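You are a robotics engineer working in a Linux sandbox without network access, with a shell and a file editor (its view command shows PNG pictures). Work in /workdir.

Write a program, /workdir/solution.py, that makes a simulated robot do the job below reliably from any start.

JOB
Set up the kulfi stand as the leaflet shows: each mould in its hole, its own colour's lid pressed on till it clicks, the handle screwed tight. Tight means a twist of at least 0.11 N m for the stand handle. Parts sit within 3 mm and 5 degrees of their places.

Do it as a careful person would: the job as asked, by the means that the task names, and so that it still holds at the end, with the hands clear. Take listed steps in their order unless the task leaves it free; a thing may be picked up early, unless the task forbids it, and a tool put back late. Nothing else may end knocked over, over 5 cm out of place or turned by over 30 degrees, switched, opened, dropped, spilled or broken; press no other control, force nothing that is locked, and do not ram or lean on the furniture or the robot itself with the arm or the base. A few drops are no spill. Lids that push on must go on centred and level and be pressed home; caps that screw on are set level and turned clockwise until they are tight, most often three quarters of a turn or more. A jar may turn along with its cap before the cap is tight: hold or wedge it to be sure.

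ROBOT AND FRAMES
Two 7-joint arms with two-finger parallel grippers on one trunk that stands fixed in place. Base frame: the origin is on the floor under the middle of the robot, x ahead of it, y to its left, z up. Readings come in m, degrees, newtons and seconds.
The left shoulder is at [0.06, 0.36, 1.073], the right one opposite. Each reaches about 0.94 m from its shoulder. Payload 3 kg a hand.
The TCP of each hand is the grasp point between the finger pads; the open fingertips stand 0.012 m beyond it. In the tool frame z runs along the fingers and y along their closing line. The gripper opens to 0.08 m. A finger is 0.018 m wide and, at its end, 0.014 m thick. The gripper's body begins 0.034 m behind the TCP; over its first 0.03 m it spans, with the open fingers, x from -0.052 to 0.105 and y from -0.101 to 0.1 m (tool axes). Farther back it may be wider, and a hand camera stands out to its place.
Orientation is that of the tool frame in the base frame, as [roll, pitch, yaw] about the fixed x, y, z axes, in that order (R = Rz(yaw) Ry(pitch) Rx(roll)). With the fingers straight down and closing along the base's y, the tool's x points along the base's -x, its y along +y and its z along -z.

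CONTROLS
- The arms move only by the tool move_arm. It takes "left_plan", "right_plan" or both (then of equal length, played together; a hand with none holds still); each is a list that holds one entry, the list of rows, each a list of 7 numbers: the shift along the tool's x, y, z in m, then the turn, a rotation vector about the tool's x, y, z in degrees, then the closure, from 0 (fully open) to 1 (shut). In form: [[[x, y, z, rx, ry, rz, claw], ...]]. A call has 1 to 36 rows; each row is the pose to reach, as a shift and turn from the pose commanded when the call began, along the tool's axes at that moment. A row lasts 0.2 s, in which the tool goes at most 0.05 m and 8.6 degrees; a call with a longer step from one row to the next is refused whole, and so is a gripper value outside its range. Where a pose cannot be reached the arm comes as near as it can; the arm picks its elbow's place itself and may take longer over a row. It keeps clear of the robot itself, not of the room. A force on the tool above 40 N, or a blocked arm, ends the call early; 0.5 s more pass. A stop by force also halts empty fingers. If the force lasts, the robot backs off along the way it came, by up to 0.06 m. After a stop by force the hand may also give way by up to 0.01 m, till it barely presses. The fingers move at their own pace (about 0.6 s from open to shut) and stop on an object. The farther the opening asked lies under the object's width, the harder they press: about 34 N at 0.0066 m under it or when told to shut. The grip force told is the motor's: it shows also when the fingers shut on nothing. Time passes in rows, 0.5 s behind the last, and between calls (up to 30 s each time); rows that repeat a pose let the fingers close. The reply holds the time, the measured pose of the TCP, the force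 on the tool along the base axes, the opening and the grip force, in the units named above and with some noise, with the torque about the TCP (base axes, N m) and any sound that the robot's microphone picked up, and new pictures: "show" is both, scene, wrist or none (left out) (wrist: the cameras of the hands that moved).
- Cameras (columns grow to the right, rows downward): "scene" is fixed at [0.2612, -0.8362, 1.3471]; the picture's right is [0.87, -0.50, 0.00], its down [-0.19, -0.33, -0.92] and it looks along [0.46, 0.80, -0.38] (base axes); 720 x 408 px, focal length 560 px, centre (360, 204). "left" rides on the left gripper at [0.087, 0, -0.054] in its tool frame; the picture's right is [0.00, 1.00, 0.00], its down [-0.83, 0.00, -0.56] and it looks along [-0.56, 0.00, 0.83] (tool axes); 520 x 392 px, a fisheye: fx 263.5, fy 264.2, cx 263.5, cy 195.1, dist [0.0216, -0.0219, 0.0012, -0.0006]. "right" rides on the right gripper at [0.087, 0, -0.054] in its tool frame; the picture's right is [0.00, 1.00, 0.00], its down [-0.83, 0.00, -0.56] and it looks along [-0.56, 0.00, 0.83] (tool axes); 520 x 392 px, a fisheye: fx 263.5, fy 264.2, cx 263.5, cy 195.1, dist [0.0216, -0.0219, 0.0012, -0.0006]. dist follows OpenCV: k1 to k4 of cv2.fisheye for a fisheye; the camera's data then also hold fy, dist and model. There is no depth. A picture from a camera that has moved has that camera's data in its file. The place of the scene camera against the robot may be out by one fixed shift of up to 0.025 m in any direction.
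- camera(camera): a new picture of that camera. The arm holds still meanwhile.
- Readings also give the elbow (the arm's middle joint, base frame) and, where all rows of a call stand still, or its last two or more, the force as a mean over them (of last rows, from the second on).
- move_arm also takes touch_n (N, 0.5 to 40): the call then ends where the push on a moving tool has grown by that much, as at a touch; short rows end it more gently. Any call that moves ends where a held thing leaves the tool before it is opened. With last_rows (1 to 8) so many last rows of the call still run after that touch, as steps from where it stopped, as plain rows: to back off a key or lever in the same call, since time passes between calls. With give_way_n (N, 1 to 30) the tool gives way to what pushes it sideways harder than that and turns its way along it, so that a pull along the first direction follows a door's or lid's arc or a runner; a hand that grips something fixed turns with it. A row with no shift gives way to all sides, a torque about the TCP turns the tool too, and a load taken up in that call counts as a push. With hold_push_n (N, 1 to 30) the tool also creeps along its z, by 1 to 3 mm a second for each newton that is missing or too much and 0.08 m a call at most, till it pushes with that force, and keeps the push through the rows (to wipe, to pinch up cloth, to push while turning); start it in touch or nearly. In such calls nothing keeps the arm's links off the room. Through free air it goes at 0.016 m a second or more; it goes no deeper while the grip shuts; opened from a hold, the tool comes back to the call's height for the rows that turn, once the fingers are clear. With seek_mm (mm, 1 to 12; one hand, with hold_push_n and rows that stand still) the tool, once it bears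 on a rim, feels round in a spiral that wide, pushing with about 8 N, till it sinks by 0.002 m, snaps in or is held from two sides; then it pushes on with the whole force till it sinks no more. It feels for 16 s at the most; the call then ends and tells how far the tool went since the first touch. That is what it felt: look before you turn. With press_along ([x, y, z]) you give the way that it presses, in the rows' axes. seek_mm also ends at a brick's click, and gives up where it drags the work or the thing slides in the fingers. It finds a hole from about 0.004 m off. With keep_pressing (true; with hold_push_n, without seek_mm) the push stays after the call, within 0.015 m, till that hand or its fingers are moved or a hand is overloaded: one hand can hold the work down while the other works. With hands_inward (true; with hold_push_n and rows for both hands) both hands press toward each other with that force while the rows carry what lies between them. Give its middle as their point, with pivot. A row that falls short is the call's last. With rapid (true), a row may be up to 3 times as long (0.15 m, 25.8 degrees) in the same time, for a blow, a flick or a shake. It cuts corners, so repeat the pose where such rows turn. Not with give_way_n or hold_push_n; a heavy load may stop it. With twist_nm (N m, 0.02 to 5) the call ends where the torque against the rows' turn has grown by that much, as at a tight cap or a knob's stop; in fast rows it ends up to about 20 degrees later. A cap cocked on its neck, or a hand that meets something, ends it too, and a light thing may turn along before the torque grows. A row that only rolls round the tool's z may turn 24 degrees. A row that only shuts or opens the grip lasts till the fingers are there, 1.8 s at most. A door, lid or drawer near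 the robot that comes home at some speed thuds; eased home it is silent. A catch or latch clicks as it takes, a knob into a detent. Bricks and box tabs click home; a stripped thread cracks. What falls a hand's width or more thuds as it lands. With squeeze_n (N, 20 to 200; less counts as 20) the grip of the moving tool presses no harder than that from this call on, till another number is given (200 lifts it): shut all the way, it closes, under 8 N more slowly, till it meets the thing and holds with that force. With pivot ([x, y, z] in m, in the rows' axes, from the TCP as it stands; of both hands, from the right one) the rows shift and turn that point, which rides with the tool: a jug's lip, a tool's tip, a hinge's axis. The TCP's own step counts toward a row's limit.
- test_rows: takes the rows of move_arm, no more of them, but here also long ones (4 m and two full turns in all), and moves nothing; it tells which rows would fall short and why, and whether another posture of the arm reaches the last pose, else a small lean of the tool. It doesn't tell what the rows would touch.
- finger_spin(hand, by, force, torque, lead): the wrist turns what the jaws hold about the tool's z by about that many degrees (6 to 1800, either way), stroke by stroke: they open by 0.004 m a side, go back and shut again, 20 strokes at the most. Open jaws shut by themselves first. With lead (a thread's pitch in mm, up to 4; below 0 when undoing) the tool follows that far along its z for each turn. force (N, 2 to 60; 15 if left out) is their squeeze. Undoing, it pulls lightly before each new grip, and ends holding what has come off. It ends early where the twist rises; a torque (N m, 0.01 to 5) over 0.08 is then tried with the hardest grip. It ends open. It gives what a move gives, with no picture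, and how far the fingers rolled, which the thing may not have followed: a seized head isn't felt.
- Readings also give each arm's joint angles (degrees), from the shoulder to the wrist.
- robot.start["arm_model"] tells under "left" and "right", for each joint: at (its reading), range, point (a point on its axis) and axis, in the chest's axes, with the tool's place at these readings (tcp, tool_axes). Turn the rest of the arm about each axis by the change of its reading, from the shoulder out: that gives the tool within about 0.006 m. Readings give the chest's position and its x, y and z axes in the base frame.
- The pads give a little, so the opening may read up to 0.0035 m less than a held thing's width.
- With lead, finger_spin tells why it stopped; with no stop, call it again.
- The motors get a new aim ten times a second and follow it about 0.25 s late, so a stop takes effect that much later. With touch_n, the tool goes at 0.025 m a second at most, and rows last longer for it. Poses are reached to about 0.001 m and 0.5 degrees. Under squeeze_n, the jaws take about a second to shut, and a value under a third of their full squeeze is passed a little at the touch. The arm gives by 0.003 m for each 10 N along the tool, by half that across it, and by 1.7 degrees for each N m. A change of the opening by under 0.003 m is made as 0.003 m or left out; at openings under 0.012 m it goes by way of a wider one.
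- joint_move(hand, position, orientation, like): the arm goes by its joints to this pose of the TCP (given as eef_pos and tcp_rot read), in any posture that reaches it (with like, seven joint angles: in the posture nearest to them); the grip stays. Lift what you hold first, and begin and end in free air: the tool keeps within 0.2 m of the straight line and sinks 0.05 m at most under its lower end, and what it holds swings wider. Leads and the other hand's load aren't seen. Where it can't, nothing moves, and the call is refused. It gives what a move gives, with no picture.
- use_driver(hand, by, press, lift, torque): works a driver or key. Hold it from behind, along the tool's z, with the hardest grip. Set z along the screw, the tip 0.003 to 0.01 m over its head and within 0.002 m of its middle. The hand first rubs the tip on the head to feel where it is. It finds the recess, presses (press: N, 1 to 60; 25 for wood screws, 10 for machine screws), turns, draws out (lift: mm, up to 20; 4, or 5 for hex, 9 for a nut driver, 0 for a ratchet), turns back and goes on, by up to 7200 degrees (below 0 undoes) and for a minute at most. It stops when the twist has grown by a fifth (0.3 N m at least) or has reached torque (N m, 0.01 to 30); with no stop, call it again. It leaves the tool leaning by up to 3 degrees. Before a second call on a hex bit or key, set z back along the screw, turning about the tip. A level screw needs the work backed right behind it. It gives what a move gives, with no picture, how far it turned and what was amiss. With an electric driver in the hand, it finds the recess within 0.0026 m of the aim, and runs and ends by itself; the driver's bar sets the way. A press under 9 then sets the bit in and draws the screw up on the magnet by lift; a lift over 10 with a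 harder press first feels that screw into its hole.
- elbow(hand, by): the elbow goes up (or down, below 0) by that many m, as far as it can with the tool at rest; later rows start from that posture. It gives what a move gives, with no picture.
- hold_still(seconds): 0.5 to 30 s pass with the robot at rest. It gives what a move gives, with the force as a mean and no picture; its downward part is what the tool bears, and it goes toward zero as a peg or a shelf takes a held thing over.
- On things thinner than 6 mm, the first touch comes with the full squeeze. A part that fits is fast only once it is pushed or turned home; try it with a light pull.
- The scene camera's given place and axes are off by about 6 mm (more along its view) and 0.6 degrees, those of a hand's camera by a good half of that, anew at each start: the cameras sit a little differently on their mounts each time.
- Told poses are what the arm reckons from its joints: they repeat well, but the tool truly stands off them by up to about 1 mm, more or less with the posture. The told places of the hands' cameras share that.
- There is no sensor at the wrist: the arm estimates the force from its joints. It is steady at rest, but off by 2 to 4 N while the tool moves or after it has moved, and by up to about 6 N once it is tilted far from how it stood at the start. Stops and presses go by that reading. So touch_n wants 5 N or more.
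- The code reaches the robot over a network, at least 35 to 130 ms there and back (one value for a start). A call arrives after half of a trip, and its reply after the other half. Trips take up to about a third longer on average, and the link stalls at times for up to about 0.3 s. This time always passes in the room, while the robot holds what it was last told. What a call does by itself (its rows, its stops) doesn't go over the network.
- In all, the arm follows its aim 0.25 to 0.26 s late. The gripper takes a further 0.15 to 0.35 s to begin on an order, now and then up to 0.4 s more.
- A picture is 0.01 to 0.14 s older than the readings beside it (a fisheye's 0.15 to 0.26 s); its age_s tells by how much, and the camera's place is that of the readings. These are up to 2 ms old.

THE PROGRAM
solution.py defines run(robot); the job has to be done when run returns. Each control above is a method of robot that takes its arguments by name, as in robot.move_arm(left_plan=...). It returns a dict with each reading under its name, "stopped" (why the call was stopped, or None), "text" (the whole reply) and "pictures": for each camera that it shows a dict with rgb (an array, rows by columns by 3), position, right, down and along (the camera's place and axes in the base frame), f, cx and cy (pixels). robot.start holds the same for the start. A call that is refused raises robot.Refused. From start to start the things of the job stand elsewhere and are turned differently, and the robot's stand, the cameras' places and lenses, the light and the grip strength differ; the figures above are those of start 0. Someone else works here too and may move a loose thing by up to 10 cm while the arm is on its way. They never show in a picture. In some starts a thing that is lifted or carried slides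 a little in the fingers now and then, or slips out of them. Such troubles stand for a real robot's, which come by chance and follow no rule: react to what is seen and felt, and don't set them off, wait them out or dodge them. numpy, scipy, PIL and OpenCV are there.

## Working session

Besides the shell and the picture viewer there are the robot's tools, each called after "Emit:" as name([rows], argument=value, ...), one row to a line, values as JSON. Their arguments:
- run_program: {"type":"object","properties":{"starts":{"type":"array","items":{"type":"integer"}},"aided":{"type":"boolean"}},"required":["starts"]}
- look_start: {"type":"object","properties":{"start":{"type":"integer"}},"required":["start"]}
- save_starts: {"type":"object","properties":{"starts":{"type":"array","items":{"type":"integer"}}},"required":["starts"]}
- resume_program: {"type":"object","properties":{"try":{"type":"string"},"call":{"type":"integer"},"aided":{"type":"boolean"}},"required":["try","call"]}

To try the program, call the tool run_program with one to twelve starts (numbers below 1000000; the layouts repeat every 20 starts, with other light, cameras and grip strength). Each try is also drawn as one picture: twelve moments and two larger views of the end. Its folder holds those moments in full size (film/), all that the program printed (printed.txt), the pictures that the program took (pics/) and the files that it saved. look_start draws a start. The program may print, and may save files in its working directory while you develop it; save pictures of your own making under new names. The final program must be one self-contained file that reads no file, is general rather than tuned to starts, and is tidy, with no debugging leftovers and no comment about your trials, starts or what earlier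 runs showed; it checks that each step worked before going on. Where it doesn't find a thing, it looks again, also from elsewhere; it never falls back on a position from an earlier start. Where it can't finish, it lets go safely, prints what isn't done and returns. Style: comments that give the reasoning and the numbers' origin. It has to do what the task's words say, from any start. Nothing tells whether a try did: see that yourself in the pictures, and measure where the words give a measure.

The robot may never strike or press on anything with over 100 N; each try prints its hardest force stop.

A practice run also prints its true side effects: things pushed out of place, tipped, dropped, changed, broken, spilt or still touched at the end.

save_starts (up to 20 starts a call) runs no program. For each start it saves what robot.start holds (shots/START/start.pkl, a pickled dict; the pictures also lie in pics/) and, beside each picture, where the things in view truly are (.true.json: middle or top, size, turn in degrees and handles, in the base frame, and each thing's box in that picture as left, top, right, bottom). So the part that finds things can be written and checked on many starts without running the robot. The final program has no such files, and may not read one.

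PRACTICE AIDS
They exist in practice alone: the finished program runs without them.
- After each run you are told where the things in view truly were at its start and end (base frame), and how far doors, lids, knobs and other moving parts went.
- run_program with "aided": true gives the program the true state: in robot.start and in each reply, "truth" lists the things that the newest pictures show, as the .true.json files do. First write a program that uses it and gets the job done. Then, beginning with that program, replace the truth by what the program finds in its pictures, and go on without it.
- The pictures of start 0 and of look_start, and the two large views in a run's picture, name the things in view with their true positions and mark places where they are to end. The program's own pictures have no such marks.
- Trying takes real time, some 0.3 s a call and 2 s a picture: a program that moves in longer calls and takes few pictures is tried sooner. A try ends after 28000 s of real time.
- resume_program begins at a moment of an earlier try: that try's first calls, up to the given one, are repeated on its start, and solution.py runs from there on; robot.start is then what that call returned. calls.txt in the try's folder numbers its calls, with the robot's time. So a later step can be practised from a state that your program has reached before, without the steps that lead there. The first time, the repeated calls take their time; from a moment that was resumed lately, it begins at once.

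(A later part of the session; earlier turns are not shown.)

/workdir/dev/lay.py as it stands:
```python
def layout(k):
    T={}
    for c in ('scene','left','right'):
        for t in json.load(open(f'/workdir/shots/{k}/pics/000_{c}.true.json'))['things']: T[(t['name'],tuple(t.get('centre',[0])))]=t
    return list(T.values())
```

```bash
cd /workdir && sed -n 1,340p src/d_job.py
```

```text
# ------------------------------------------------------------------------------------ grasps

# The pads' opening on the way down and after letting go: the part's width and 4 to 9 mm a side.
OPENINGS = {"mould": 0.050, "lid": 0.054, "handle": 0.050}
# What the opening reads with a part in the grip. The low ends are the mould's cone and the handle's
# stem. A mould that reads more is caught by its flange, on which it would pivot.
WIDTHS = {"mould": (0.027, 0.037), "lid": (0.041, 0.049), "handle": (0.010, 0.035)}
# How far under its top the fingertips reach on a part taken from above: short of the mould's flange,
# 4 mm short of the lid's lower edge, and just past the handle's knob.
TIP_DEPTH = {"mould": 0.0123, "lid": 0.0134, "handle": 0.021}
# How far behind its top a lying part is taken: this leaves its top end free for the other hand.
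GRIP_BEHIND = {"mould": 0.032, "handle": 0.040}
# The TCP stands this far back from a grasp while the camera looks at the part.
HOVER = 0.07
# The leaflet leans back by this angle and stands behind the stand and the moulds.
LEAFLET_LEAN = 25


@dataclass(eq=False)
class Grasp:
    """A pose of the tool with the part in it. The cost is the clearance that it takes to make up for the choice."""
    tool: Pose
    part: Pose
    opening: float
    cost: float


def grip_depth(kind, lean):
    """The TCP's depth under the part's top. The fingertips end 0.012 m past the TCP and 0.009 m to each side."""
    return TIP_DEPTH[kind] - 0.012 * np.cos(np.radians(lean)) - 0.009 * np.sin(np.radians(lean))


def held_from_above(kind, lean):
    """A part's pose in tool axes after an upright grasp."""
    return Pose(-grip_depth(kind, lean) * Z, hand_axes(0, lean)).inverse()


def tool_for(hold, axes, place):
    """The tool pose, with about these axes, that brings a part held so to a place."""
    axes = swing(axes @ hold.axis, place.axis) @ axes
    return Pose(place.at - axes @ hold.at, axes)


def standing_grasps(part, lean):
    grasps = []
    for yaw in range(-90, 91, 5):
        tool = Pose(part.pose.backed(grip_depth(part.kind, lean)).at, hand_axes(yaw, lean))
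        # Closing at under 40 degrees to straight ahead, a fingertip would land on the tray's front rim.
        grasps.append(Grasp(tool, part.pose, OPENINGS[part.kind], 2e-5 * abs(yaw) + 0.005 * (abs(yaw) > 50)))
    return grasps


def lying_grasps(part):
    """Ways of taking a lying part across its axis, with the camera over its lower end.

    Square across, the 0.2 m palm would land on the stand's plate at the moulds next to it. So the
    hand may be rolled about the part, and skewed by as much as a mould can swivel between its
    chocks (26 degrees): the closing pads then turn it square about its middle. A part that has
    fallen next to something may need more roll, or a grip farther from its top, as a last resort.
    """
    middle, grasps = part.pose.backed(0.044).at, []
    for skew, roll, lean, farther in product(range(-25, 26, 5), range(-21, 22, 7), (0, 10, 20), (0, 0.013)):
        axis = turn(Z, skew) @ part.pose.axis
        squared = pointing(middle + 0.044 * axis, axis)
        grip = squared.backed(GRIP_BEHIND[part.kind] + farther)
        tool = Pose(grip.at, turn(axis, roll) @ hand_axes(bearing(axis), lean))
        cost = 1.2e-4 * abs(skew) + 2e-4 * abs(roll) + 5e-5 * abs(lean - 10) + 0.01 * (abs(roll) > 14 or farther > 0)
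        # The TCP stays a little over the axis, which keeps the fingertips off the chocks, and a
        # skewed part takes up more of the opening.
        grasps.append(Grasp(tool.backed(0.005 + abs(roll) / 7000), squared, 0.056 + abs(skew) / 1500, cost))
    return grasps


def seating_grasps(part, home, azimuth):
    """Ways of bringing a held part home. Lids and handle go on level; a mould's cone rights itself."""
    grasps = []
    for yaw, tilt in product(range(-180, 180, 5), (0, -6, 6, -12, 12) if part.kind == "mould" else (0,)):
        # A tilted mould still passes through the hole's middle, and its flange lands earlier.
        axis = turn(Z, yaw) @ turn(Y, tilt) @ Z
        top = SEATED_TOP[part.kind] + 0.022 * np.sin(np.radians(abs(tilt)))
        place = pointing(home.at + top * axis, axis)
        grasps.append(Grasp(tool_for(part.pose, hand_axes(yaw, 10), place), place, OPENINGS[part.kind],
                            2e-5 * abs(wrapped(yaw - azimuth)) + 6e-4 * abs(tilt)))
    return grasps


# --------------------------------------------------------------------------------------- job

# Enough for a step to get over a moved part, a slip and a poor view in a row.
ATTEMPTS = 5
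# How much of the stand's outline a fit must match: beyond doubt, to go on with while the stand is not yet
# known, and to go on with near where it was last seen, when a hand and a part may shade it.
STAND_SURE, STAND_FOUND, STAND_TRACKED = 0.72, 0.55, 0.45
# The handle's thread is three turns long and 4 mm deep.
THREAD_TURN, THREAD_DEPTH = 1080, 0.004
# The job asks for 0.11 N m. A reading of the twist is good to about 0.03 N m, at worst to 0.09 N m.
TIGHT, TWIST_ERROR, WORST_TWIST_ERROR = 0.11, 0.03, 0.09


def colour_for(hole):
    return "white" if hole is None else PLAN[hole]


def count_near(pose, poses, within):
    return sum(pose.distance(other) < within for other in poses)


class Job:
    def __init__(self, robot):
        self.arms = Arm(robot, "left"), Arm(robot, "right")
        # Until the stand is found, this is the middle of the search: straight ahead, within both arms' reach.
        self.stand = Pose(np.array([0.65, 0, PLATE_TOP]), turn(Z, FIRST_HOLE))
        self.leaflet_foot = None
        # The loose parts, the poses in which they were first seen, and poses where a close look found none.
        self.loose, self.laid_out, self.vacant = [], [], []
        # What is in each hole; the key None is the stud.
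        self.seated = {}
        self.clicked = set()
        # How far the handle has been turned, and the twist that it took at the end of each stroke.
        self.screwed, self.twists = 0, [0, 0]
        self.setbacks = 0

    def other(self, arm):
        return self.arms[arm is self.arms[0]]

    def nearest_arm(self, at):
        return min(self.arms, key=lambda arm: np.linalg.norm(at - arm.shoulder))

    def home(self, kind, hole):
        return hole_pose(self.stand, hole, SEATED_TOP[kind])

    def rest_pose(self, arm):
        """Over the arm's own tray, clear of the other arm's work, with the whole tray in view."""
        return arm.reachable(Pose(self.stand.at + (-0.07, 0.31 * arm.side, 0.17), hand_axes(0, 5)))

    def park(self, arm):
        if arm.aim.distance(self.rest_pose(arm)) > 0.02:
            arm.move(*arm.route(self.rest_pose(arm)))
        arm.raise_elbow()

    # ---- finding things

    def find_stand(self):
        """Search the middle of the worktop, from where the hands are and then from other places."""
        score, stand = best_fit(search_stand(arm.look(), self.stand, 0.3, {}) for arm in self.arms)
        for x, y, arm in product((0.62, 0.54), (0.16, 0.26), self.arms):
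            if score > STAND_SURE:
                break
            view = arm.look_from(Pose(np.array([x, y * arm.side, 1.15]), hand_axes(0, 10)))
            score, stand = best_fit([(score, stand), search_stand(view, self.stand, 0.3, {})])
        if score < STAND_FOUND:
            raise Setback("the stand was not found")
        self.stand = levelled(stand)

    def calibrate_camera(self, arm):
        """The cameras sit up to 6 mm off their told places; the lids need about 1 mm."""
        # After a setback the views are taken from other angles.
        views = [arm.look_from(Pose(self.stand.at + 0.115 * Z, hand_axes((yaw - 10 * self.setbacks) * arm.side, lean)))
                 for yaw, lean in ((-70, 12), (0, 5), (55, 8))]
        score, error, stand = calibrate(views, self.stand)
        if score < 0.6:
            # The stand may have been moved since it was found.
            seen, found = search_stand(views[1], self.stand, 0.12, {})
            if seen > 0.4:
                score, error, stand = calibrate(views, found)
        if score < STAND_FOUND or np.linalg.norm(error.at) > 0.016:
            raise Setback(f"the {arm.name} camera's views of the stand do not agree")
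        arm.mount_error, self.stand = error, levelled(stand)

    def prepare(self):
        self.find_stand()
        for arm in self.arms:
            if arm.mount_error is ORIGIN:
                self.park(self.other(arm))
                self.calibrate_camera(arm)
                self.park(arm)
        # The holes are all alike, so the first is whichever is nearest to where the leaflet shows it.
        offset = bearing(self.stand.axes[:, 0]) - FIRST_HOLE
        self.stand = Pose(self.stand.at, turn(Z, FIRST_HOLE + wrapped(offset, 60)))
        self.survey()
        self.laid_out = [part.pose for part in self.loose]
        # The leaflet's foot is behind the stand and behind the trays, which end 0.02 m past the moulds.
        mouths = [part.pose.at[0] + 0.02 for part in self.loose if part.kind == "mould"]
        self.leaflet_foot = np.array([max(self.stand.at[0] + 0.085, np.median(mouths or [0])), 0, WORKTOP])

    def could_be_loose(self, pose):
        """What is in the stand is not loose, nor is a print on the leaflet, which is 0.5 m wide and behind it."""
        ahead, aside, _ = pose.backed(0.044).at - self.stand.at
        return gap(STAND_SHAPE, self.stand, pose.at) > -0.005 and ahead < (0.105 if abs(aside) < 0.3 else 0.2)

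    def note_loose(self, view, centre, half, kinds=tuple(SHAPES), colours=(*HUES, "white")):
        """Bring the list of loose parts up to date with what a view shows round a place."""
        for kind, colour in product(kinds, colours):
            if (kind == "handle") != (colour == "white"):
                continue
            poses = [pose for pose in search_loose(view, kind, colour, centre, half) if self.could_be_loose(pose)]
            for pose in poses[:1] if kind == "handle" else poses:
                self.loose = [part for part in self.loose
                              if (part.kind, part.colour) != (kind, colour) or part.pose.distance(pose) > 0.03]
                self.loose.append(Part(kind, colour, pose))

    def survey(self):
        self.loose = []
        for arm in self.arms:
            view = arm.look_from(self.rest_pose(arm))
            self.note_loose(view, view.tool.at, 0.28)

    def loose_parts(self, kind, colour, expected=1):
        """The known loose parts of a kind and colour; if some are missing, look again, also from elsewhere."""
        def known():
            return [part for part in self.loose if (part.kind, part.colour) == (kind, colour)]
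        for shift, arm in product(((0, 0, 0), (0.05, -0.13, -0.03), (0.05, 0.13, 0), (-0.08, -0.2, 0)), self.arms):
            if len(known()) >= expected:
                break
            view = arm.look_from(self.rest_pose(arm).shifted(np.multiply(shift, (1, arm.side, 1))), FULL_OPENING)
            self.note_loose(view, view.tool.at, 0.28, (kind,), (colour,))
            self.park(arm)
        if not known():
            raise Setback(f"no loose {colour} {kind} was found")
        return known()

    def track_stand(self, view, seated, screens=()):
        """Measure where the stand is now; tells how far its holes are from where they were thought to be."""
        score, stand = fit(stand_outline(view, seated, screens), self.stand, STAND_LEEWAY)
        if score < 0.6:
            # It may have been moved, by up to 0.1 m.
            score, stand = best_fit([(score, stand), search_stand(view, self.stand, 0.13, seated, screens)])
        if score < STAND_TRACKED:
            raise Setback("the stand is not in view")
        before, self.stand = self.stand, levelled(stand)
        return max(hole_pose(before, hole).distance(hole_pose(self.stand, hole)) for hole in ORDER)

    @staticmethod
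    def track_held(views, holder):
        part = holder.held
        score, pose = fit_held(views, holder.pose, part)
        # With hardly half of the outline matched, what was known before is the better guess.
        if score < 0.55:
            return
        # A lid or the handle was measured just as well where it stood, so the mean counts unless it has slid.
        slid = pose.distance(part.pose) > 0.002 or angle_between(pose.axis, part.pose.axis) > 4
        part.pose = pose if slid or part.kind == "mould" else part.pose.shifted((pose.at - part.pose.at) / 2)

    def note_seated(self, view, kind, hole):
        """Record a part as being in its place if the view shows it there; tells whether it does."""
        seated = {**self.seated, hole: kind}
        self.track_stand(view, seated)
        solids = seated_solids(self.stand, seated)
        shape, pose = solids.pop(hole)
        outline = part_outline(view, shape, colour_for(hole), solids.values())
        # A lid that is not pressed home, or the handle before it is screwed down, stands a little higher.
        score, found = fit(outline, pose, (0.001, 0.001, 0.002, 1, 1, 1), spans=(8, 4, 3, 2))
        # A lid's outline half fits a bare mould, and the white handle is partly lost against the white plate.
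        there = score > (0.36 if kind == "handle" else 0.65) and found.distance(pose.shifted(0.002 * Z)) < 0.005
        if there:
            self.seated = seated
        return there

    def look_at_place(self, kind, hole):
        """Bring the nearer hand over a place in the stand; gives that arm and its view."""
        top = self.home(kind, hole).at
        arm = self.nearest_arm(top)
        self.park(self.other(arm))
        return arm, arm.look_from(Pose(top + HOVER * Z, hand_axes(arm.azimuth(top), 10)), OPENINGS[kind])

    # ---- choosing grasps

    def roomiest(self, arm, grasps, solids, lift):
        """The best of some grasps and its room, which is below zero if it collides or is out of reach."""
        def room(grasp):
            points = grasp.tool.world(hand_points(grasp.opening))
            # The leaflet and the pots beside it count as one leaning wall, as wide as the trays.
            facing = points[abs(points[:, 1] - self.stand.at[1]) < 0.4]
            to_wall = (self.leaflet_foot - facing) @ (turn(Y, LEAFLET_LEAN) @ X)
            # Clearance beyond 12 mm is of no further use.
            clearance = min(to_wall.min(initial=0.012), *(gap(shape, pose, points).min() for shape, pose in solids))
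            too_far = max(0, arm.overreach(grasp.tool), arm.overreach(grasp.tool.shifted(lift * Z)))
            return clearance - 2 * too_far - max(0, abs(arm.wrist(grasp.tool)) - WRIST_RANGE)
        best = max(grasps, key=lambda grasp: room(grasp) - grasp.cost)
        return room(best), best

    def plan_place(self, arm, part, hole):
        """How an arm brings a part home, given how the part sits in its hand."""
        solids = [solid for k, solid in seated_solids(self.stand, self.seated).items() if k != hole]
        # The fingertips are meant to come within 5 mm of the plate, so it counts as that much lower.
        solids.append((STAND_SHAPE, self.stand.shifted(-0.007 * Z)))
        place = hole_pose(self.stand, hole)
        grasps = seating_grasps(part, place, arm.azimuth(place.at))
        return self.roomiest(arm, grasps, solids, 0.1 if part.kind == "mould" else 0.05)

    def best_lean(self, arm, kind, hole):
        """How far the hand should lean as it takes a part from above.

        Some 10 degrees bring the far holes within reach and still keep the camera over the near ones.
        """
        def merit(lean):
            room, grasp = self.plan_place(arm, Part(kind, "", held_from_above(kind, lean)), hole)
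            return room - grasp.cost - 1e-4 * abs(lean - 10)
        return max((5, 10, 15, 20), key=merit)

    def plan_pick(self, arm, part, hole):
        solids = [(STAND_SHAPE, self.stand), *seated_solids(self.stand, self.seated).values()]
        solids += [(p.shape, p.pose) for p in self.loose if p is not part and p.pose.distance(part.pose) < 0.22]
        if part.pose.upright:
            return self.roomiest(arm, standing_grasps(part, self.best_lean(arm, part.kind, hole)), solids, HOVER)
        return self.roomiest(arm, lying_grasps(part), solids, HOVER)

    def choose_part(self, kind, hole):
        """Which part goes into a hole. Its twin goes into the hole opposite, so both must be in reach."""
        def reach(part, k):
            picker, top = self.nearest_arm(part.pose.at), self.home(kind, k).at
            placer = picker if part.pose.upright else self.other(picker)
            return -placer.overreach(Pose(top, hand_axes(placer.azimuth(top), 10)))
        if hole is None:
            # Other white things can pass for the handle from afar.
            return min(self.loose_parts(kind, "white"),
                       key=lambda part: (count_near(part.pose, self.vacant, 0.02), not part.pose.upright))
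        opposite = (hole + 3) % 6
        waiting = self.seated.get(opposite) != kind
        parts = self.loose_parts(kind, PLAN[hole], 1 + waiting)
        return max(parts, key=lambda part: min([reach(part, hole)] + [
            reach(twin, opposite) for twin in parts if twin is not part and waiting]))

    # ---- picking

    def measure_loose(self, arm, part, hole):
        """Look at a loose part from just over its grasp; gives the view, the fit's score and the pose."""
        hover = arm.reachable(self.plan_pick(arm, part, hole)[1].tool.backed(HOVER))
        if count_near(part.pose, self.laid_out, 0.008) and not count_near(part.pose, self.vacant, 0.008):
            view = arm.look_from(hover, FULL_OPENING)
            return view, *fit_loose([view], part.kind, part.colour, part.pose)
        # A part that has strayed may have anything next to it, so the hand stops at a touch. It may also
        # lie on the bare worktop or across a chock or a rim, so a second view measures its height and tilt.
        aside = np.cross(Z, heading(arm.azimuth(hover.at))) * arm.side
        arm.move(*arm.route(arm.reachable(hover.raised_to(TRAVEL_HEIGHT))), opening=FULL_OPENING)
        side_view = arm.look(arm.reachable(hover.shifted(0.02 * Z + 0.05 * aside)), touch_n=10)
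        view = arm.look(hover, touch_n=10)
        rough = best_fit(fit_loose([one], part.kind, part.colour, part.pose) for one in (view, side_view))
        fine = fit_loose([view, side_view], part.kind, part.colour, rough[1])
        return view, *(fine if fine[0] > CONFIRMED else rough)
```

```bash
cd /workdir && sed -n 341,660p src/d_job.py
```

```text
    def close_in(self, arm, part, hole):
        """Measure a loose part from close by, following it if it was moved; gives it as it is now."""
        for _ in range(3):
            view, score, pose = self.measure_loose(arm, part, hole)
            # A clear fit is believed farther from the guess than a faint one.
            if score > CONFIRMED and pose.distance(part.pose) < (0.03 if score > FOUND else 0.012):
                part.pose = pose
                return part
            self.loose.remove(part)
            self.vacant.append(part.pose)
            # It may have been moved by up to 0.1 m; a mould reaches 0.06 m farther.
            self.note_loose(view, part.pose.at, 0.16, (part.kind,), (part.colour,))
            nearest = min(self.loose_parts(part.kind, part.colour), key=lambda p, was=part.pose: p.pose.distance(was))
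            if nearest.pose.distance(part.pose) > 0.16:
                raise Setback(f"the {part} is no longer where it was")
            part = nearest
        raise Setback(f"the {part} is not clear from close by")

    def pick(self, arm, part, hole):
        part = self.close_in(arm, part, hole)
        room, grasp = self.plan_pick(arm, part, hole)
        # A loose neighbour gives way by a few millimetres without harm, and anything fixed stops the hand.
        if room < -0.006:
            raise Setback(f"there is no room to take the {part}")
        arm.move(grasp.tool.backed(0.05), opening=grasp.opening)
        # A touch in the last few millimetres is a fingertip on the tray's rim or a chock, and deep enough.
        if arm.feel(grasp.tool, 10):
            if arm.pose.distance(grasp.tool) > 0.005:
                raise Setback(f"the {arm.name} hand met something over the {part}")
            arm.move(arm.aim.backed(0.001))
        self.take(arm, part, grasp.part)
        self.loose.remove(part)
        arm.source = grasp
        arm.move(arm.aim.shifted(0.03 * Z) if part.pose.upright else arm.aim.backed(0.03), step=0.015)

    @staticmethod
    def take(arm, part, pose):
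        """Shut the hand on a part at that pose and check by the opening that it has it."""
        # The thin moulds go oval in the full grip of 34 N.
        arm.grip(0, squeeze_n=24 if part.kind == "mould" else 200)
        least, most = WIDTHS[part.kind]
        if part.kind == "mould" and most < arm.width < 0.046:
            # A pad has caught the flange, so the hand shuts again farther from it. On the neck a little
            # will do; a lying mould has been drawn some 7 mm along by its flange as the pads turned it.
            on_neck = pose.local(arm.pose.at)[2] > -0.015
            arm.grip(0.052)
            arm.feel(arm.aim.shifted((0.003 if on_neck else -0.007) * pose.axis), 10)
            arm.grip(0)
            pose = pose if on_neck else pose.backed(0.007)
        if not least < arm.width < most:
            arm.grip(FULL_OPENING if arm.width > 0.05 else 0.06)
            raise Setback(f"the {arm.name} hand missed the {part}")
        # The pads centre it between them.
        local = arm.pose.inverse() @ pose
        arm.held = Part(part.kind, part.colour, pointing(local.at * (1, 0, 1), unit(local.axis * (1, 0, 1))))
        arm.source = None

    def hand_over(self, giver, taker, lean):
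        """Pass a part over the stand, its top tilted towards the taker so that the two palms stay apart."""
        part = giver.held
        # At this height its lower end clears the filled stand, and both wrists are within their ranges.
        offered = pointing(self.stand.at + (-0.04, 0.02 * taker.side, 0.148), turn(X, -36 * taker.side) @ Z)
        giver.move(*giver.route(tool_for(part.pose, hand_axes(90 * taker.side, 55), offered)))

        def top_grasp():
            place = giver.pose @ part.pose
            return tool_for(held_from_above(part.kind, lean), hand_axes(-90 * taker.side, lean + 36), place), place
        tool, place = top_grasp()
        view = taker.look(tool.shifted(0.12 * place.axis), tool.shifted(0.045 * place.axis), opening=0.064)
        self.track_held([view, giver.look()], giver)
        tool, place = top_grasp()
        taker.move(tool.shifted(0.025 * place.axis))
        if taker.feel(tool, 10):
            raise Setback("the hands met at the handover")
        self.take(taker, part, place)
        giver.let_go(0.06)
        giver.move(giver.aim.backed(0.08), self.rest_pose(giver))
        giver.raise_elbow()

    def fetch(self, kind, hole):
        """Get the part for a hole into a hand that holds it from above; gives that arm."""
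        if not self.holder():
            part = self.choose_part(kind, hole)
            picker = self.nearest_arm(part.pose.at)
            self.park(self.other(picker))
            self.pick(picker, part, hole)
        arm = self.holder()
        if arm.source and not arm.source.part.upright:
            self.hand_over(arm, self.other(arm), self.best_lean(self.other(arm), kind, hole))
        return self.holder()

    def holder(self):
        return next((arm for arm in self.arms if arm.held), None)

    # ---- placing

    def line_up(self, arm, hole, height):
        """Hold the part that high over its place, measure both there, and give the grasp that seats it."""
        part = arm.held
        for _ in range(4):
            room, seat = self.plan_place(arm, part, hole)
            if room < -0.002:
                raise Setback(f"the {arm.name} hand has no room to put the {part} in as it holds it")
            view = arm.look_from(seat.tool.shifted(height * seat.part.axis))
            hold, centre = part.pose, hole_pose(self.stand, hole).at
            self.track_held([view], arm)
            moved = self.track_stand(view, self.seated, [(part.shape, arm.pose @ part.pose)])
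            # Small corrections are made on the way down; after larger ones it plans and looks again.
            if moved < 0.01 and angle_between(hold.axis, part.pose.axis) < 6:
                place = seat.part.shifted(hole_pose(self.stand, hole).at - centre)
                return tool_for(part.pose, seat.tool.axes, place), place.axis
        raise Setback(f"the {part} or the stand does not keep still")

    def seat_mould(self, arm, hole):
        seat, axis = self.line_up(arm, hole, 0.1)
        arm.move(seat.shifted(0.08 * axis))
        if not arm.feel(seat.shifted(0.008 * axis), 10):
            arm.feel(seat.shifted(-0.007 * axis), 6, step=0.002)
        # It lands early if it has slid down in the pads, which it can by as much as its neck is long.
        # That deep in the hole it settles by itself; any higher, it stands on something.
        if arm.pose.at[2] > seat.at[2] + 0.013:
            raise Setback(f"the {arm.held} does not go into its hole")

    def lower_on(self, arm, hole, slack):
        """Set a lid on its mould or the handle on its stud, to within slack of being home."""
        for attempt in range(3):
            seat, _ = self.line_up(arm, hole, 0.045)
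            arm.move(seat.shifted(0.022 * Z), rest=1)
            arm.feel(seat.shifted(-0.006 * Z), 7, step=0.003)
            if attempt == 2 and arm.pose.at[2] > seat.at[2] + slack:
                # It stands on the rim yet again although it looked right: feel for the way in.
                arm.press(10, still(2), seek_mm=4)
                arm.ease()
            if arm.pose.at[2] < seat.at[2] + slack:
                return
            arm.move(arm.aim.raised_to(seat.at[2] + 0.045))
        raise Setback(f"the {arm.held} does not go on")

    def seat_lid(self, arm, hole):
        # Before the click it stands 3 mm too high, on the mould's rim 15 mm.
        self.lower_on(arm, hole, 0.006)
        # It clicks at about 18 N, and slides in the pads at about 30 N.
        arm.press(24, still(8))
        arm.ease()

    def seat_handle(self, arm, hole):
        # On the thread's start it stands 4 mm too high, on top of the stud 12 mm.
        self.lower_on(arm, hole, 0.008)

    def push_lid(self, hole):
        """Press a lid that is on but has not clicked with the shut fingertips, which cannot slide off it."""
        arm, view = self.look_at_place("lid", hole)
        self.track_stand(view, self.seated)
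        # The leaning fingertips touch with their edge on the camera's side, which goes on the lid's middle.
        under = pointing((0.009, 0, 0.012), held_from_above("lid", self.best_lean(arm, "lid", hole)).axis)
        _, push = self.plan_place(arm, Part("lid", PLAN[hole], under), hole)
        arm.move(*arm.route(arm.reachable(push.tool.shifted(0.02 * Z))), opening=0)
        arm.heard_click = False
        if not arm.feel(push.tool.shifted(-0.006 * Z), 7, step=0.003):
            raise Setback(f"the {arm.name} hand did not touch the {PLAN[hole]} lid")
        arm.press(30, still(8))
        arm.ease()
        if not arm.heard_click:
            raise Setback(f"the {PLAN[hole]} lid does not click")
        self.clicked.add(hole)
        arm.move(arm.reachable(arm.aim.shifted(0.05 * Z)))

    def fill(self, kind, hole, again):
        """Get a part into its place, going on from wherever a setback has left it."""
        if again and not self.holder():
            # It may have dropped into its place, or anywhere else.
            arm, view = self.look_at_place(kind, hole)
            if self.note_seated(view, kind, hole):
                return
            self.park(arm)
            self.survey()
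        arm = self.fetch(kind, hole)
        arm.heard_click = False
        {"mould": self.seat_mould, "lid": self.seat_lid, "handle": self.seat_handle}[kind](arm, hole)
        arm.let_go(OPENINGS[kind])
        # A lid that is all but home may click only as the pads open.
        if kind == "lid" and arm.heard_click:
            self.clicked.add(hole)
        view = arm.look(arm.aim.shifted(0.03 * Z), arm.reachable(arm.aim.shifted(0.075 * Z)))
        if not self.note_seated(view, kind, hole):
            raise Setback(f"the {colour_for(hole)} {kind} does not sit in its place")

    # ---- screwing

    @property
    def tight(self):
        return self.twists[-1] > TIGHT + WORST_TWIST_ERROR or min(self.twists[-2:]) > TIGHT + TWIST_ERROR

    def tighten(self):
        """Screw the handle down in strokes until it takes the twist."""
        arm, view = self.look_at_place("handle", None)
        self.track_stand(view, self.seated)
        top = self.home("handle", None).shifted(THREAD_DEPTH / 2 * Z)
        # Each stroke begins 120 degrees to one side of the last joint's middle and may end as far to the other.
        start = Pose(top.backed(grip_depth("handle", 0)).at, hand_axes(arm.neutral_yaw(top.at) + 120, 0))
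        arm.move(*arm.route(arm.reachable(start.shifted(0.035 * Z))))
        if arm.feel(start, 10):
            raise Setback(f"the {arm.name} hand met something over the handle")
        while not self.tight:
            if self.screwed > THREAD_TURN + 360:
                raise Setback("the handle does not come tight")
            # The reading of the twist drifts over a long stroke and could miss the thread's end, which would
            # turn the stand along. So the last third of a turn goes in short strokes, and the 20 degrees
            # over which the twist rises in still shorter ones.
            stroke = np.clip(THREAD_TURN - 120 - self.screwed, 30, 240)
            self.twist_handle(arm, start, top, 10 if self.twists[-1] > WORST_TWIST_ERROR else stroke)
        # The twist that it took has shown that it is on its thread.
        arm.move(arm.reachable(arm.aim.shifted(0.05 * Z)))

    def twist_handle(self, arm, start, top, stroke):
        """One stroke. The hand presses down with it, so that friction on the worktop holds the stand."""
        arm.play(rolling(arm.wrist(arm.pose) - arm.wrist(start), 22))
        arm.aim = arm.pose
        arm.move(start)
        self.take(arm, Part("handle", "white", top), top)
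        arm.press(13, still(3))
        if arm.press(13, rolling(stroke, 20 if stroke > 60 else 6), twist_nm=0.25):
            # The stop takes the twist off again, so it is put back on to be measured at rest.
            arm.press(13, rolling(6, 2.5) + [(0, 0, 0, 0, 0, 6)] * 3)
        self.screwed += arm.wrist(start) - arm.wrist(arm.pose)
        # The reading's zero depends on the posture, so the twist is what goes when the hand opens.
        loaded = arm.twist
        arm.ease()
        arm.let_go(OPENINGS["handle"])
        self.twists.append(loaded - arm.twist)

    # ---- the whole job

    def put_down(self, arm):
        """Lower what a hand holds until it touches, where it was taken from or else on that arm's tray."""
        over_tray = np.r_[self.stand.at[0], self.rest_pose(arm).at[1], TRAY_FLOOR + 0.08]
        spot = arm.source.tool if arm.source else arm.reachable(Pose(over_tray, hand_axes(0, 10)))
        arm.move(*arm.route(arm.reachable(spot.shifted(0.04 * Z))))
        arm.feel(spot, 7, step=0.003)
        arm.let_go(0.06)

    def withdraw(self, arm, giving_up):
        if arm.held:
            arm.move(arm.reachable(arm.aim.raised_to(TRAVEL_HEIGHT)))
            # A fresh grasp undoes a slide. But the handle could topple, and so would a mould held by its neck.
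            if giving_up or (arm.source and arm.held.kind != "handle"):
                self.put_down(arm)
        if not arm.held and arm.aim.distance(self.rest_pose(arm)) > 0.02:
            arm.move(arm.reachable(arm.aim.backed(0.05)))
        self.park(arm)

    def recover(self, giving_up):
        """Bring both hands back to rest, the empty one first."""
        for arm in sorted(self.arms, key=lambda arm: bool(arm.held)):
            for count in range(3):
                try:
                    self.withdraw(arm, giving_up)
                    break
                except Setback as setback:
                    print(f"On the way back, {setback}.")
                    # A way that fails twice is most likely barred by a joint's stop.
                    if count == 1:
                        with suppress(Setback):
                            arm.refold(self.rest_pose(arm))

    def attempt(self, step):
        """Do a step, which is told whether it has been tried before; tells whether it got done."""
        for count in range(ATTEMPTS):
            try:
                step(count > 0)
                return True
            except Setback as setback:
                print(f"Setback: {setback}.")
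                self.setbacks += 1
                self.recover(giving_up=count == ATTEMPTS - 1)
        return False

    def work(self):
        if not self.attempt(lambda again: self.prepare()):
            return
        # A fallen mould that is hemmed in by the others may be free by the second round.
        for hole in 2 * ORDER:
            if hole not in self.seated:
                self.attempt(partial(self.fill, "mould", hole))
        self.attempt(lambda again: self.survey())
        for hole in ORDER:
            if hole in self.seated and self.attempt(partial(self.fill, "lid", hole)) and hole not in self.clicked:
                self.attempt(lambda again, hole=hole: self.push_lid(hole))
        if self.attempt(partial(self.fill, "handle", None)):
            self.attempt(lambda again: self.tighten())
        self.recover(giving_up=True)

    def not_done(self):
        faults = []
        for hole in ORDER:
            name = f"{PLAN[hole]} mould at {wrapped(FIRST_HOLE + 60 * hole):.0f} degrees"
            if hole not in self.seated:
                faults.append(f"the {name} is not in its hole")
            elif self.seated[hole] != "lid":
                faults.append(f"the {name} has no lid")
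            elif hole not in self.clicked:
                faults.append(f"the lid of the {name} has not clicked")
        if None not in self.seated:
            faults.append("the handle is not on")
        elif not self.tight:
            faults.append("the handle is not tight")
        return faults


def run(robot):
    job = Job(robot)
    job.work()
    faults = job.not_done()
    print(f"Not done: {'; '.join(faults)}." if faults else "The kulfi stand is set up.")
```

```bash
cd /workdir && cat dev/vt.py; cat dev/build.sh; cat dev/inject6.py; cat dev/wrap.py | head -120; ls runs | tail -30; cat /tmp/ed.py
```

```text
import sys,pickle,glob,json,time
for _f in ('a_geom','b_vision'): exec(open(f'/workdir/src/{_f}.py').read())
exec(open('/workdir/dev/lay.py').read())
np.set_printoptions(suppress=True,precision=2,linewidth=200)
def L(f):
    r=pickle.load(open(f,'rb')); return list(r['pictures'].values())[0], r
def stand_true(T):
    t=[t for t in T if t['name']=='kulfi stand'][0]
    return Pose(np.r_[t['centre'][:2],PLATE_TOP],turn(Z,30+wrapped(t['yaw']+90,60)))
def draw(view,sets,sc=3,crop=True):
    im=cv2.resize(view.picture['rgb'][:,:,::-1],None,fx=sc,fy=sc,interpolation=cv2.INTER_CUBIC); allp=[]
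    for pts,col in sets:
        uv=(view.pixels(pts)+0.5)*sc-0.5; allp.append(uv)
        for u,v in uv: cv2.circle(im,(int(round(u*16)),int(round(v*16))),16,col,-1,cv2.LINE_AA,4)
    if crop and allp:
        a=np.vstack(allp); lo=np.maximum(a.min(0)-20*sc,0).astype(int); hi=(a.max(0)+20*sc).astype(int); im=im[lo[1]:hi[1],lo[0]:hi[0]]
    return im[::-1,::-1]
def sheet(ims,f,cols,W=400,H=400):
    out=[]
    for im in ims:
        s=min(W/im.shape[1],H/im.shape[0]); im=cv2.resize(im,None,fx=s,fy=s,interpolation=cv2.INTER_AREA); c=np.zeros((H,W,3),np.uint8); c[:im.shape[0],:im.shape[1]]=im[:H,:W]; out.append(c)
    while len(out)%cols: out.append(out[0]*0)
    cv2.imwrite(f,np.vstack([np.hstack(out[k:k+cols]) for k in range(0,len(out),cols)]))
exec(open('/workdir/src/c_arm.py').read())
exec(open("/workdir/src/d_job.py").read())
def PP(p): return None if p is None else Pose(np.array(p[0]),np.array(p[1]))
def views(run):
    out=[]
    for d in pickle.load(open(f'/workdir/runs/{run}/views.pkl','rb')):
        pic=dict(d['pic']); pic['rgb']=cv2.imdecode(pic['rgb'],cv2.IMREAD_COLOR)
        a=Arm.__new__(Arm); a.name=d['hand']; a.pose=PP(d['tool']); a.width=d['width']; a.mount_error=PP(d['mount']); a.reply={'pictures':{a.name:pic}}
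        v=a.view(); v.d=d; v.stand=PP(d['stand']); v.seated=d['seated']; v.who=d['who']; v.truth=d['truth']
        v.held={k:(x[0],x[1],PP(x[2]),PP(x[3])) for k,x in d['held'].items()}; out.append(v)
    return out
def recal(V,say=False):
    for hand in('left','right'):
        vs=[v for v in V if 'calibrate_camera' in v.who and v.d['hand']==hand][-3:]
        q,e,s=calibrate(vs,vs[0].stand)
        if say: print(hand,'%.2f'%q,e.at*1e3,Rotation.from_matrix(e.axes).as_rotvec(degrees=True),(s.at-stand_true(vs[1].truth).at)*1e3)
        off=s.at-stand_true(vs[1].truth).at; off[2]=0
        for v in V:
            if v.d['hand']==hand: v.camera=v.told@e; v.calibrated=True; v.off=off
    return V
RUNS=['010_start16']+['011_start%d'%k for k in(20,27,32,41,48,65,74,99)]
cd /workdir; cat src/a_geom.py src/b_vision.py src/c_arm.py src/d_job.py > /tmp/core.py
if [ "$1" = final ]; then cp /tmp/core.py solution.py; else cat /tmp/core.py dev/wrap.py $1 > solution.py; fi
python3 -c "import solution" && wc -l solution.py; rm -rf __pycache__

# ======================= development: only the handle, dropped once on its way to the stand
import zlib as _zlib
_INJ={}
def _drop(arm):
    c=float(1-(arm.width+0.012)/FULL_OPENING); r=arm.robot
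    r.move_arm(**{arm.name+'_plan':[[[0,0,0,0,0,0,c]]*2]},show='none'); r.move_arm(**{arm.name+'_plan':[[[0,0,0,0,0,0,1.0]]*2]},show='none')
_move=Arm.move
def _m(self,*goals,**k):
    if self.held and self.source and len(goals)>1 and not _INJ:
        g=np.random.default_rng(_zlib.crc32(repr(self.robot.start['left_eef_pos']).encode())); f=_INJ['f']=g.uniform(0.1,0.65)
        P=[self.aim,*goals]; d=np.cumsum([0]+[a.distance(b)+1e-6 for a,b in zip(P,P[1:])]); i=int(np.searchsorted(d,f*d[-1])); t=(f*d[-1]-d[i-1])/(d[i]-d[i-1])
        a,b=P[i-1],P[i]; mid=Pose(a.at+t*(b.at-a.at),a.axes@Rotation.from_rotvec(t*Rotation.from_matrix(a.axes.T@b.axes).as_rotvec()).as_matrix())
        _move(self,*P[1:i],mid); print('INJECT',self.held,_r(mid.at-self.source.tool.at,1e3,0)); _drop(self)
    _move(self,*goals,**k)
Arm.move=_m
def _work(self):
    self.attempt(lambda again: self.prepare())
    _print('handle on',self.attempt(partial(self.fill,"handle",None)))
Job.work=_work
Job.not_done=lambda s:['rest']
def print(*a): _say('PRINT',*a)


# ======================= development logging (not part of the final program)
import sys as _sys, pickle as _pickle, traceback as _tb, functools as _ft
_LOG=[]; _TXT=[]; _STATE={'t':0,'truth':None,'calls':0}
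def _r(v,k=1e3,n=1): return np.round(np.asarray(v)*k,n).tolist()
def _say(*a): _TXT.append('%6.1f #%d '%(_STATE['t'],_STATE['calls'])+' '.join(map(str,a)))
def _who():
    f=_sys._getframe(2); n=[]
    while f:
        if type(f.f_locals.get('self')).__name__=='Job' and f.f_code.co_name not in('work','attempt','w','<lambda>','fill','fetch'): n.append(f.f_code.co_name)
        f=f.f_back
    return '/'.join(n[::-1])
_NAMES={'mould':'%s kulfi mould','lid':'%s mould lid'}
def _true(kind,colour,at):
    T=[t for t in _STATE['truth'] or [] if t['name']==(_NAMES[kind]%colour if kind in _NAMES else {'handle':'stand handle','stand':'kulfi stand'}[kind])]
    return min(T,key=lambda t:np.linalg.norm(np.array(t['centre'])-at)) if T else None
def _err(kind,colour,pose):
    c=pose.backed({'mould':.044,'lid':.0085,'handle':.0375,'stand':.035}[kind]).at; t=_true(kind,colour,c)
    return '' if t is None else 'err %s tilt %.1f/%s'%(_r(c-t['centre']),angle_between(pose.axis,Z),t.get('tilt'))
class _Robot:
    def __init__(s,r): s._r=r; s.start=r.start; s.Refused=r.Refused
    def __getattr__(s,name):
        def call(**kw):
            rep=getattr(s._r,name)(**kw); _STATE['calls']+=1; _STATE['t']=rep.get('time',_STATE['t']); _STATE['truth']=rep.get('truth')
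            h='left' if 'left_plan' in kw or kw.get('hand')=='left' else 'right'
            extra=[l for l in rep['text'].split('\n') if l.strip() and not l.startswith(('left_','right_','chest','time','pictures'))]
            extra=[l for l in extra if "joints allow" not in l]; o={k:v for k,v in kw.items() if k not in('left_plan','right_plan','show','press_along')}
            if h+'_eef_pos' in rep: _say('   ',h[0],_who(),len(kw.get(h+'_plan',[[]])[0]),o or '',_r(rep[h+'_eef_pos']),rep[h+'_tcp_rot'],'w',rep[h+'_grip_width'],'F',rep[h+'_ft_force'],'T',rep[h+'_ft_torque'][2],'q',_r(rep[h+'_joint angles'],1,0),*[e[:150] for e in extra])
            return rep
        return call
def _patch(cls,name,after):
    f=getattr(cls,name)
    def w(self,*a,**k):
        r=f(self,*a,**k); after(self,r,None,*a,**k); return r
    setattr(cls,name,w)
def _view(self,v,pre):
    pic={k:(cv2.imencode('.png',x)[1] if k=='rgb' else x) for k,x in v.picture.items()}; J=_STATE['job']; P=lambda p:None if p is None else (p.at,p.axes)
    _LOG.append(dict(who=_who(),call=_STATE['calls'],hand=self.name,pic=pic,tool=P(v.tool),width=self.width,mount=P(self.mount_error),truth=_STATE['truth'],stand=P(J.stand),seated=dict(J.seated),
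        held={a.name:(a.held.kind,a.held.colour,P(a.held.pose),P(a.pose)) for a in J.arms if a.held},loose=[(p.kind,p.colour,P(p.pose)) for p in J.loose]))
    _say('VIEW',len(_LOG)-1,self.name,_who())
_patch(Arm,'view',_view)
def _follow(self,r,pre,goals,**k):
    _TXT[-1]+=' miss %s'%_r(self.pose.at-goals[-1].at)
_patch(Arm,'follow',_follow)
_fit=fit
def fit(*a,**k):
    r=_fit(*a,**k); _STATE['fit']=r; return r
_patch(Job,'track_stand',lambda s,r,p,*a:_say('STAND q %.2f moved %.1f'%(_STATE['fit'][0],r*1e3),_err('stand','',s.stand),'yaw %.1f'%bearing(s.stand.axes[:,0])))
_fit_held=fit_held
def fit_held(*a):
    r=_fit_held(*a); _STATE['held']=r; return r
_th=Job.track_held
def _held(views,h):
    pre=h.held.pose; _th(views,h); q,loc=_STATE['held']
    _say('HELD',h.held.kind,'q %.2f'%q,'change',_r(loc.at-pre.at),_r(np.cross(pre.axis,loc.axis),57.3),'| fit',_err(h.held.kind,h.held.colour,h.pose@loc),'| prior',_err(h.held.kind,h.held.colour,h.pose@pre),'' if h.held.pose is not pre else 'kept')
Job.track_held=staticmethod(_held)
_patch(Job,'note_seated',lambda s,r,p,v,kind,hole:_say('SEATED',hole,kind,r,'q %.2f'%_STATE['fit'][0],_r(_STATE['fit'][1].at-s.home(kind,hole).at)))
_patch(Job,'plan_pick',lambda s,r,p,arm,part,*a:_say('PICK',arm.name,part.kind,part.colour,'merit %.1f'%(r[0]*1e3),_r(Rotation.from_matrix(r[1].tool.axes@hand_axes(0,0).T).as_euler('ZYX',degrees=True),1,0),_r(part.pose.at),_r(part.pose.axis,1,2),_err(part.kind,part.colour,part.pose)))
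_patch(Job,'plan_place',lambda s,r,p,arm,part,hole:part.colour and _say('PLACE',arm.name,part.kind,hole,'merit %.1f'%(r[0]*1e3),_r(Rotation.from_matrix(r[1].tool.axes@hand_axes(0,0).T).as_euler('ZYX',degrees=True),1,0),'tilt %.0f'%angle_between(r[1].part.axis,Z)))
_patch(Job,'calibrate_camera',lambda s,r,p,arm:_say('CAL',arm.name,_r(arm.mount_error.at),_r(Rotation.from_matrix(arm.mount_error.axes).as_rotvec(),57.3,2),_err('stand','',s.stand)))
_patch(Job,'survey',lambda s,r,p:_say('LOOSE',[(q.kind[0]+q.colour[0],_r(q.pose.at,1e3,0)) for q in s.loose]))
_init=Job.__init__
def _i(s,r): _init(s,r); _STATE['job']=s
Job.__init__=_i
_print=print
def print(*a): _say('PRINT',*a); _print('%.0f'%_STATE['t'],*a)
_run=run
def run(robot):
    _STATE['truth']=robot.start.get('truth')
    try: _run(_Robot(robot))
    except Exception: _print(_tb.format_exc()[-700:]); _say(_tb.format_exc())
    finally:
        open('log.txt','w').write('\n'.join(_TXT)+'\n'); _pickle.dump(_LOG,open('views.pkl','wb'))
022_start811
022_start815
023_start820
023_start823
023_start825
023_start828
023_start830
023_start834
024_start1000
024_start1021
024_start1042
024_start1063
024_start1084
024_start1105
024_start1126
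024_start1147
024_start1168
024_start1189
024_start1210
024_start1231
025_start840
025_start842
025_start843
025_start846
025_start849
025_start851
025_start853
025_start855
025_start857
025_start858
def sub(f,a,b,n=1):
    s=open(f).read(); assert s.count(a)>=1,(f,a)
    if n: assert s.count(a)==n,(f,a,s.count(a))
    open(f,'w').write(s.replace(a,b))
def between(f,a,b,new):
    s=open(f).read(); i=s.index(a); j=s.index(b,i) if b else len(s); open(f,'w').write(s[:i]+new+s[j:])
A,B,C,D=('/workdir/src/'+x+'.py' for x in('a_geom','b_vision','c_arm','d_job'))
W='/workdir/dev/wrap.py'
```

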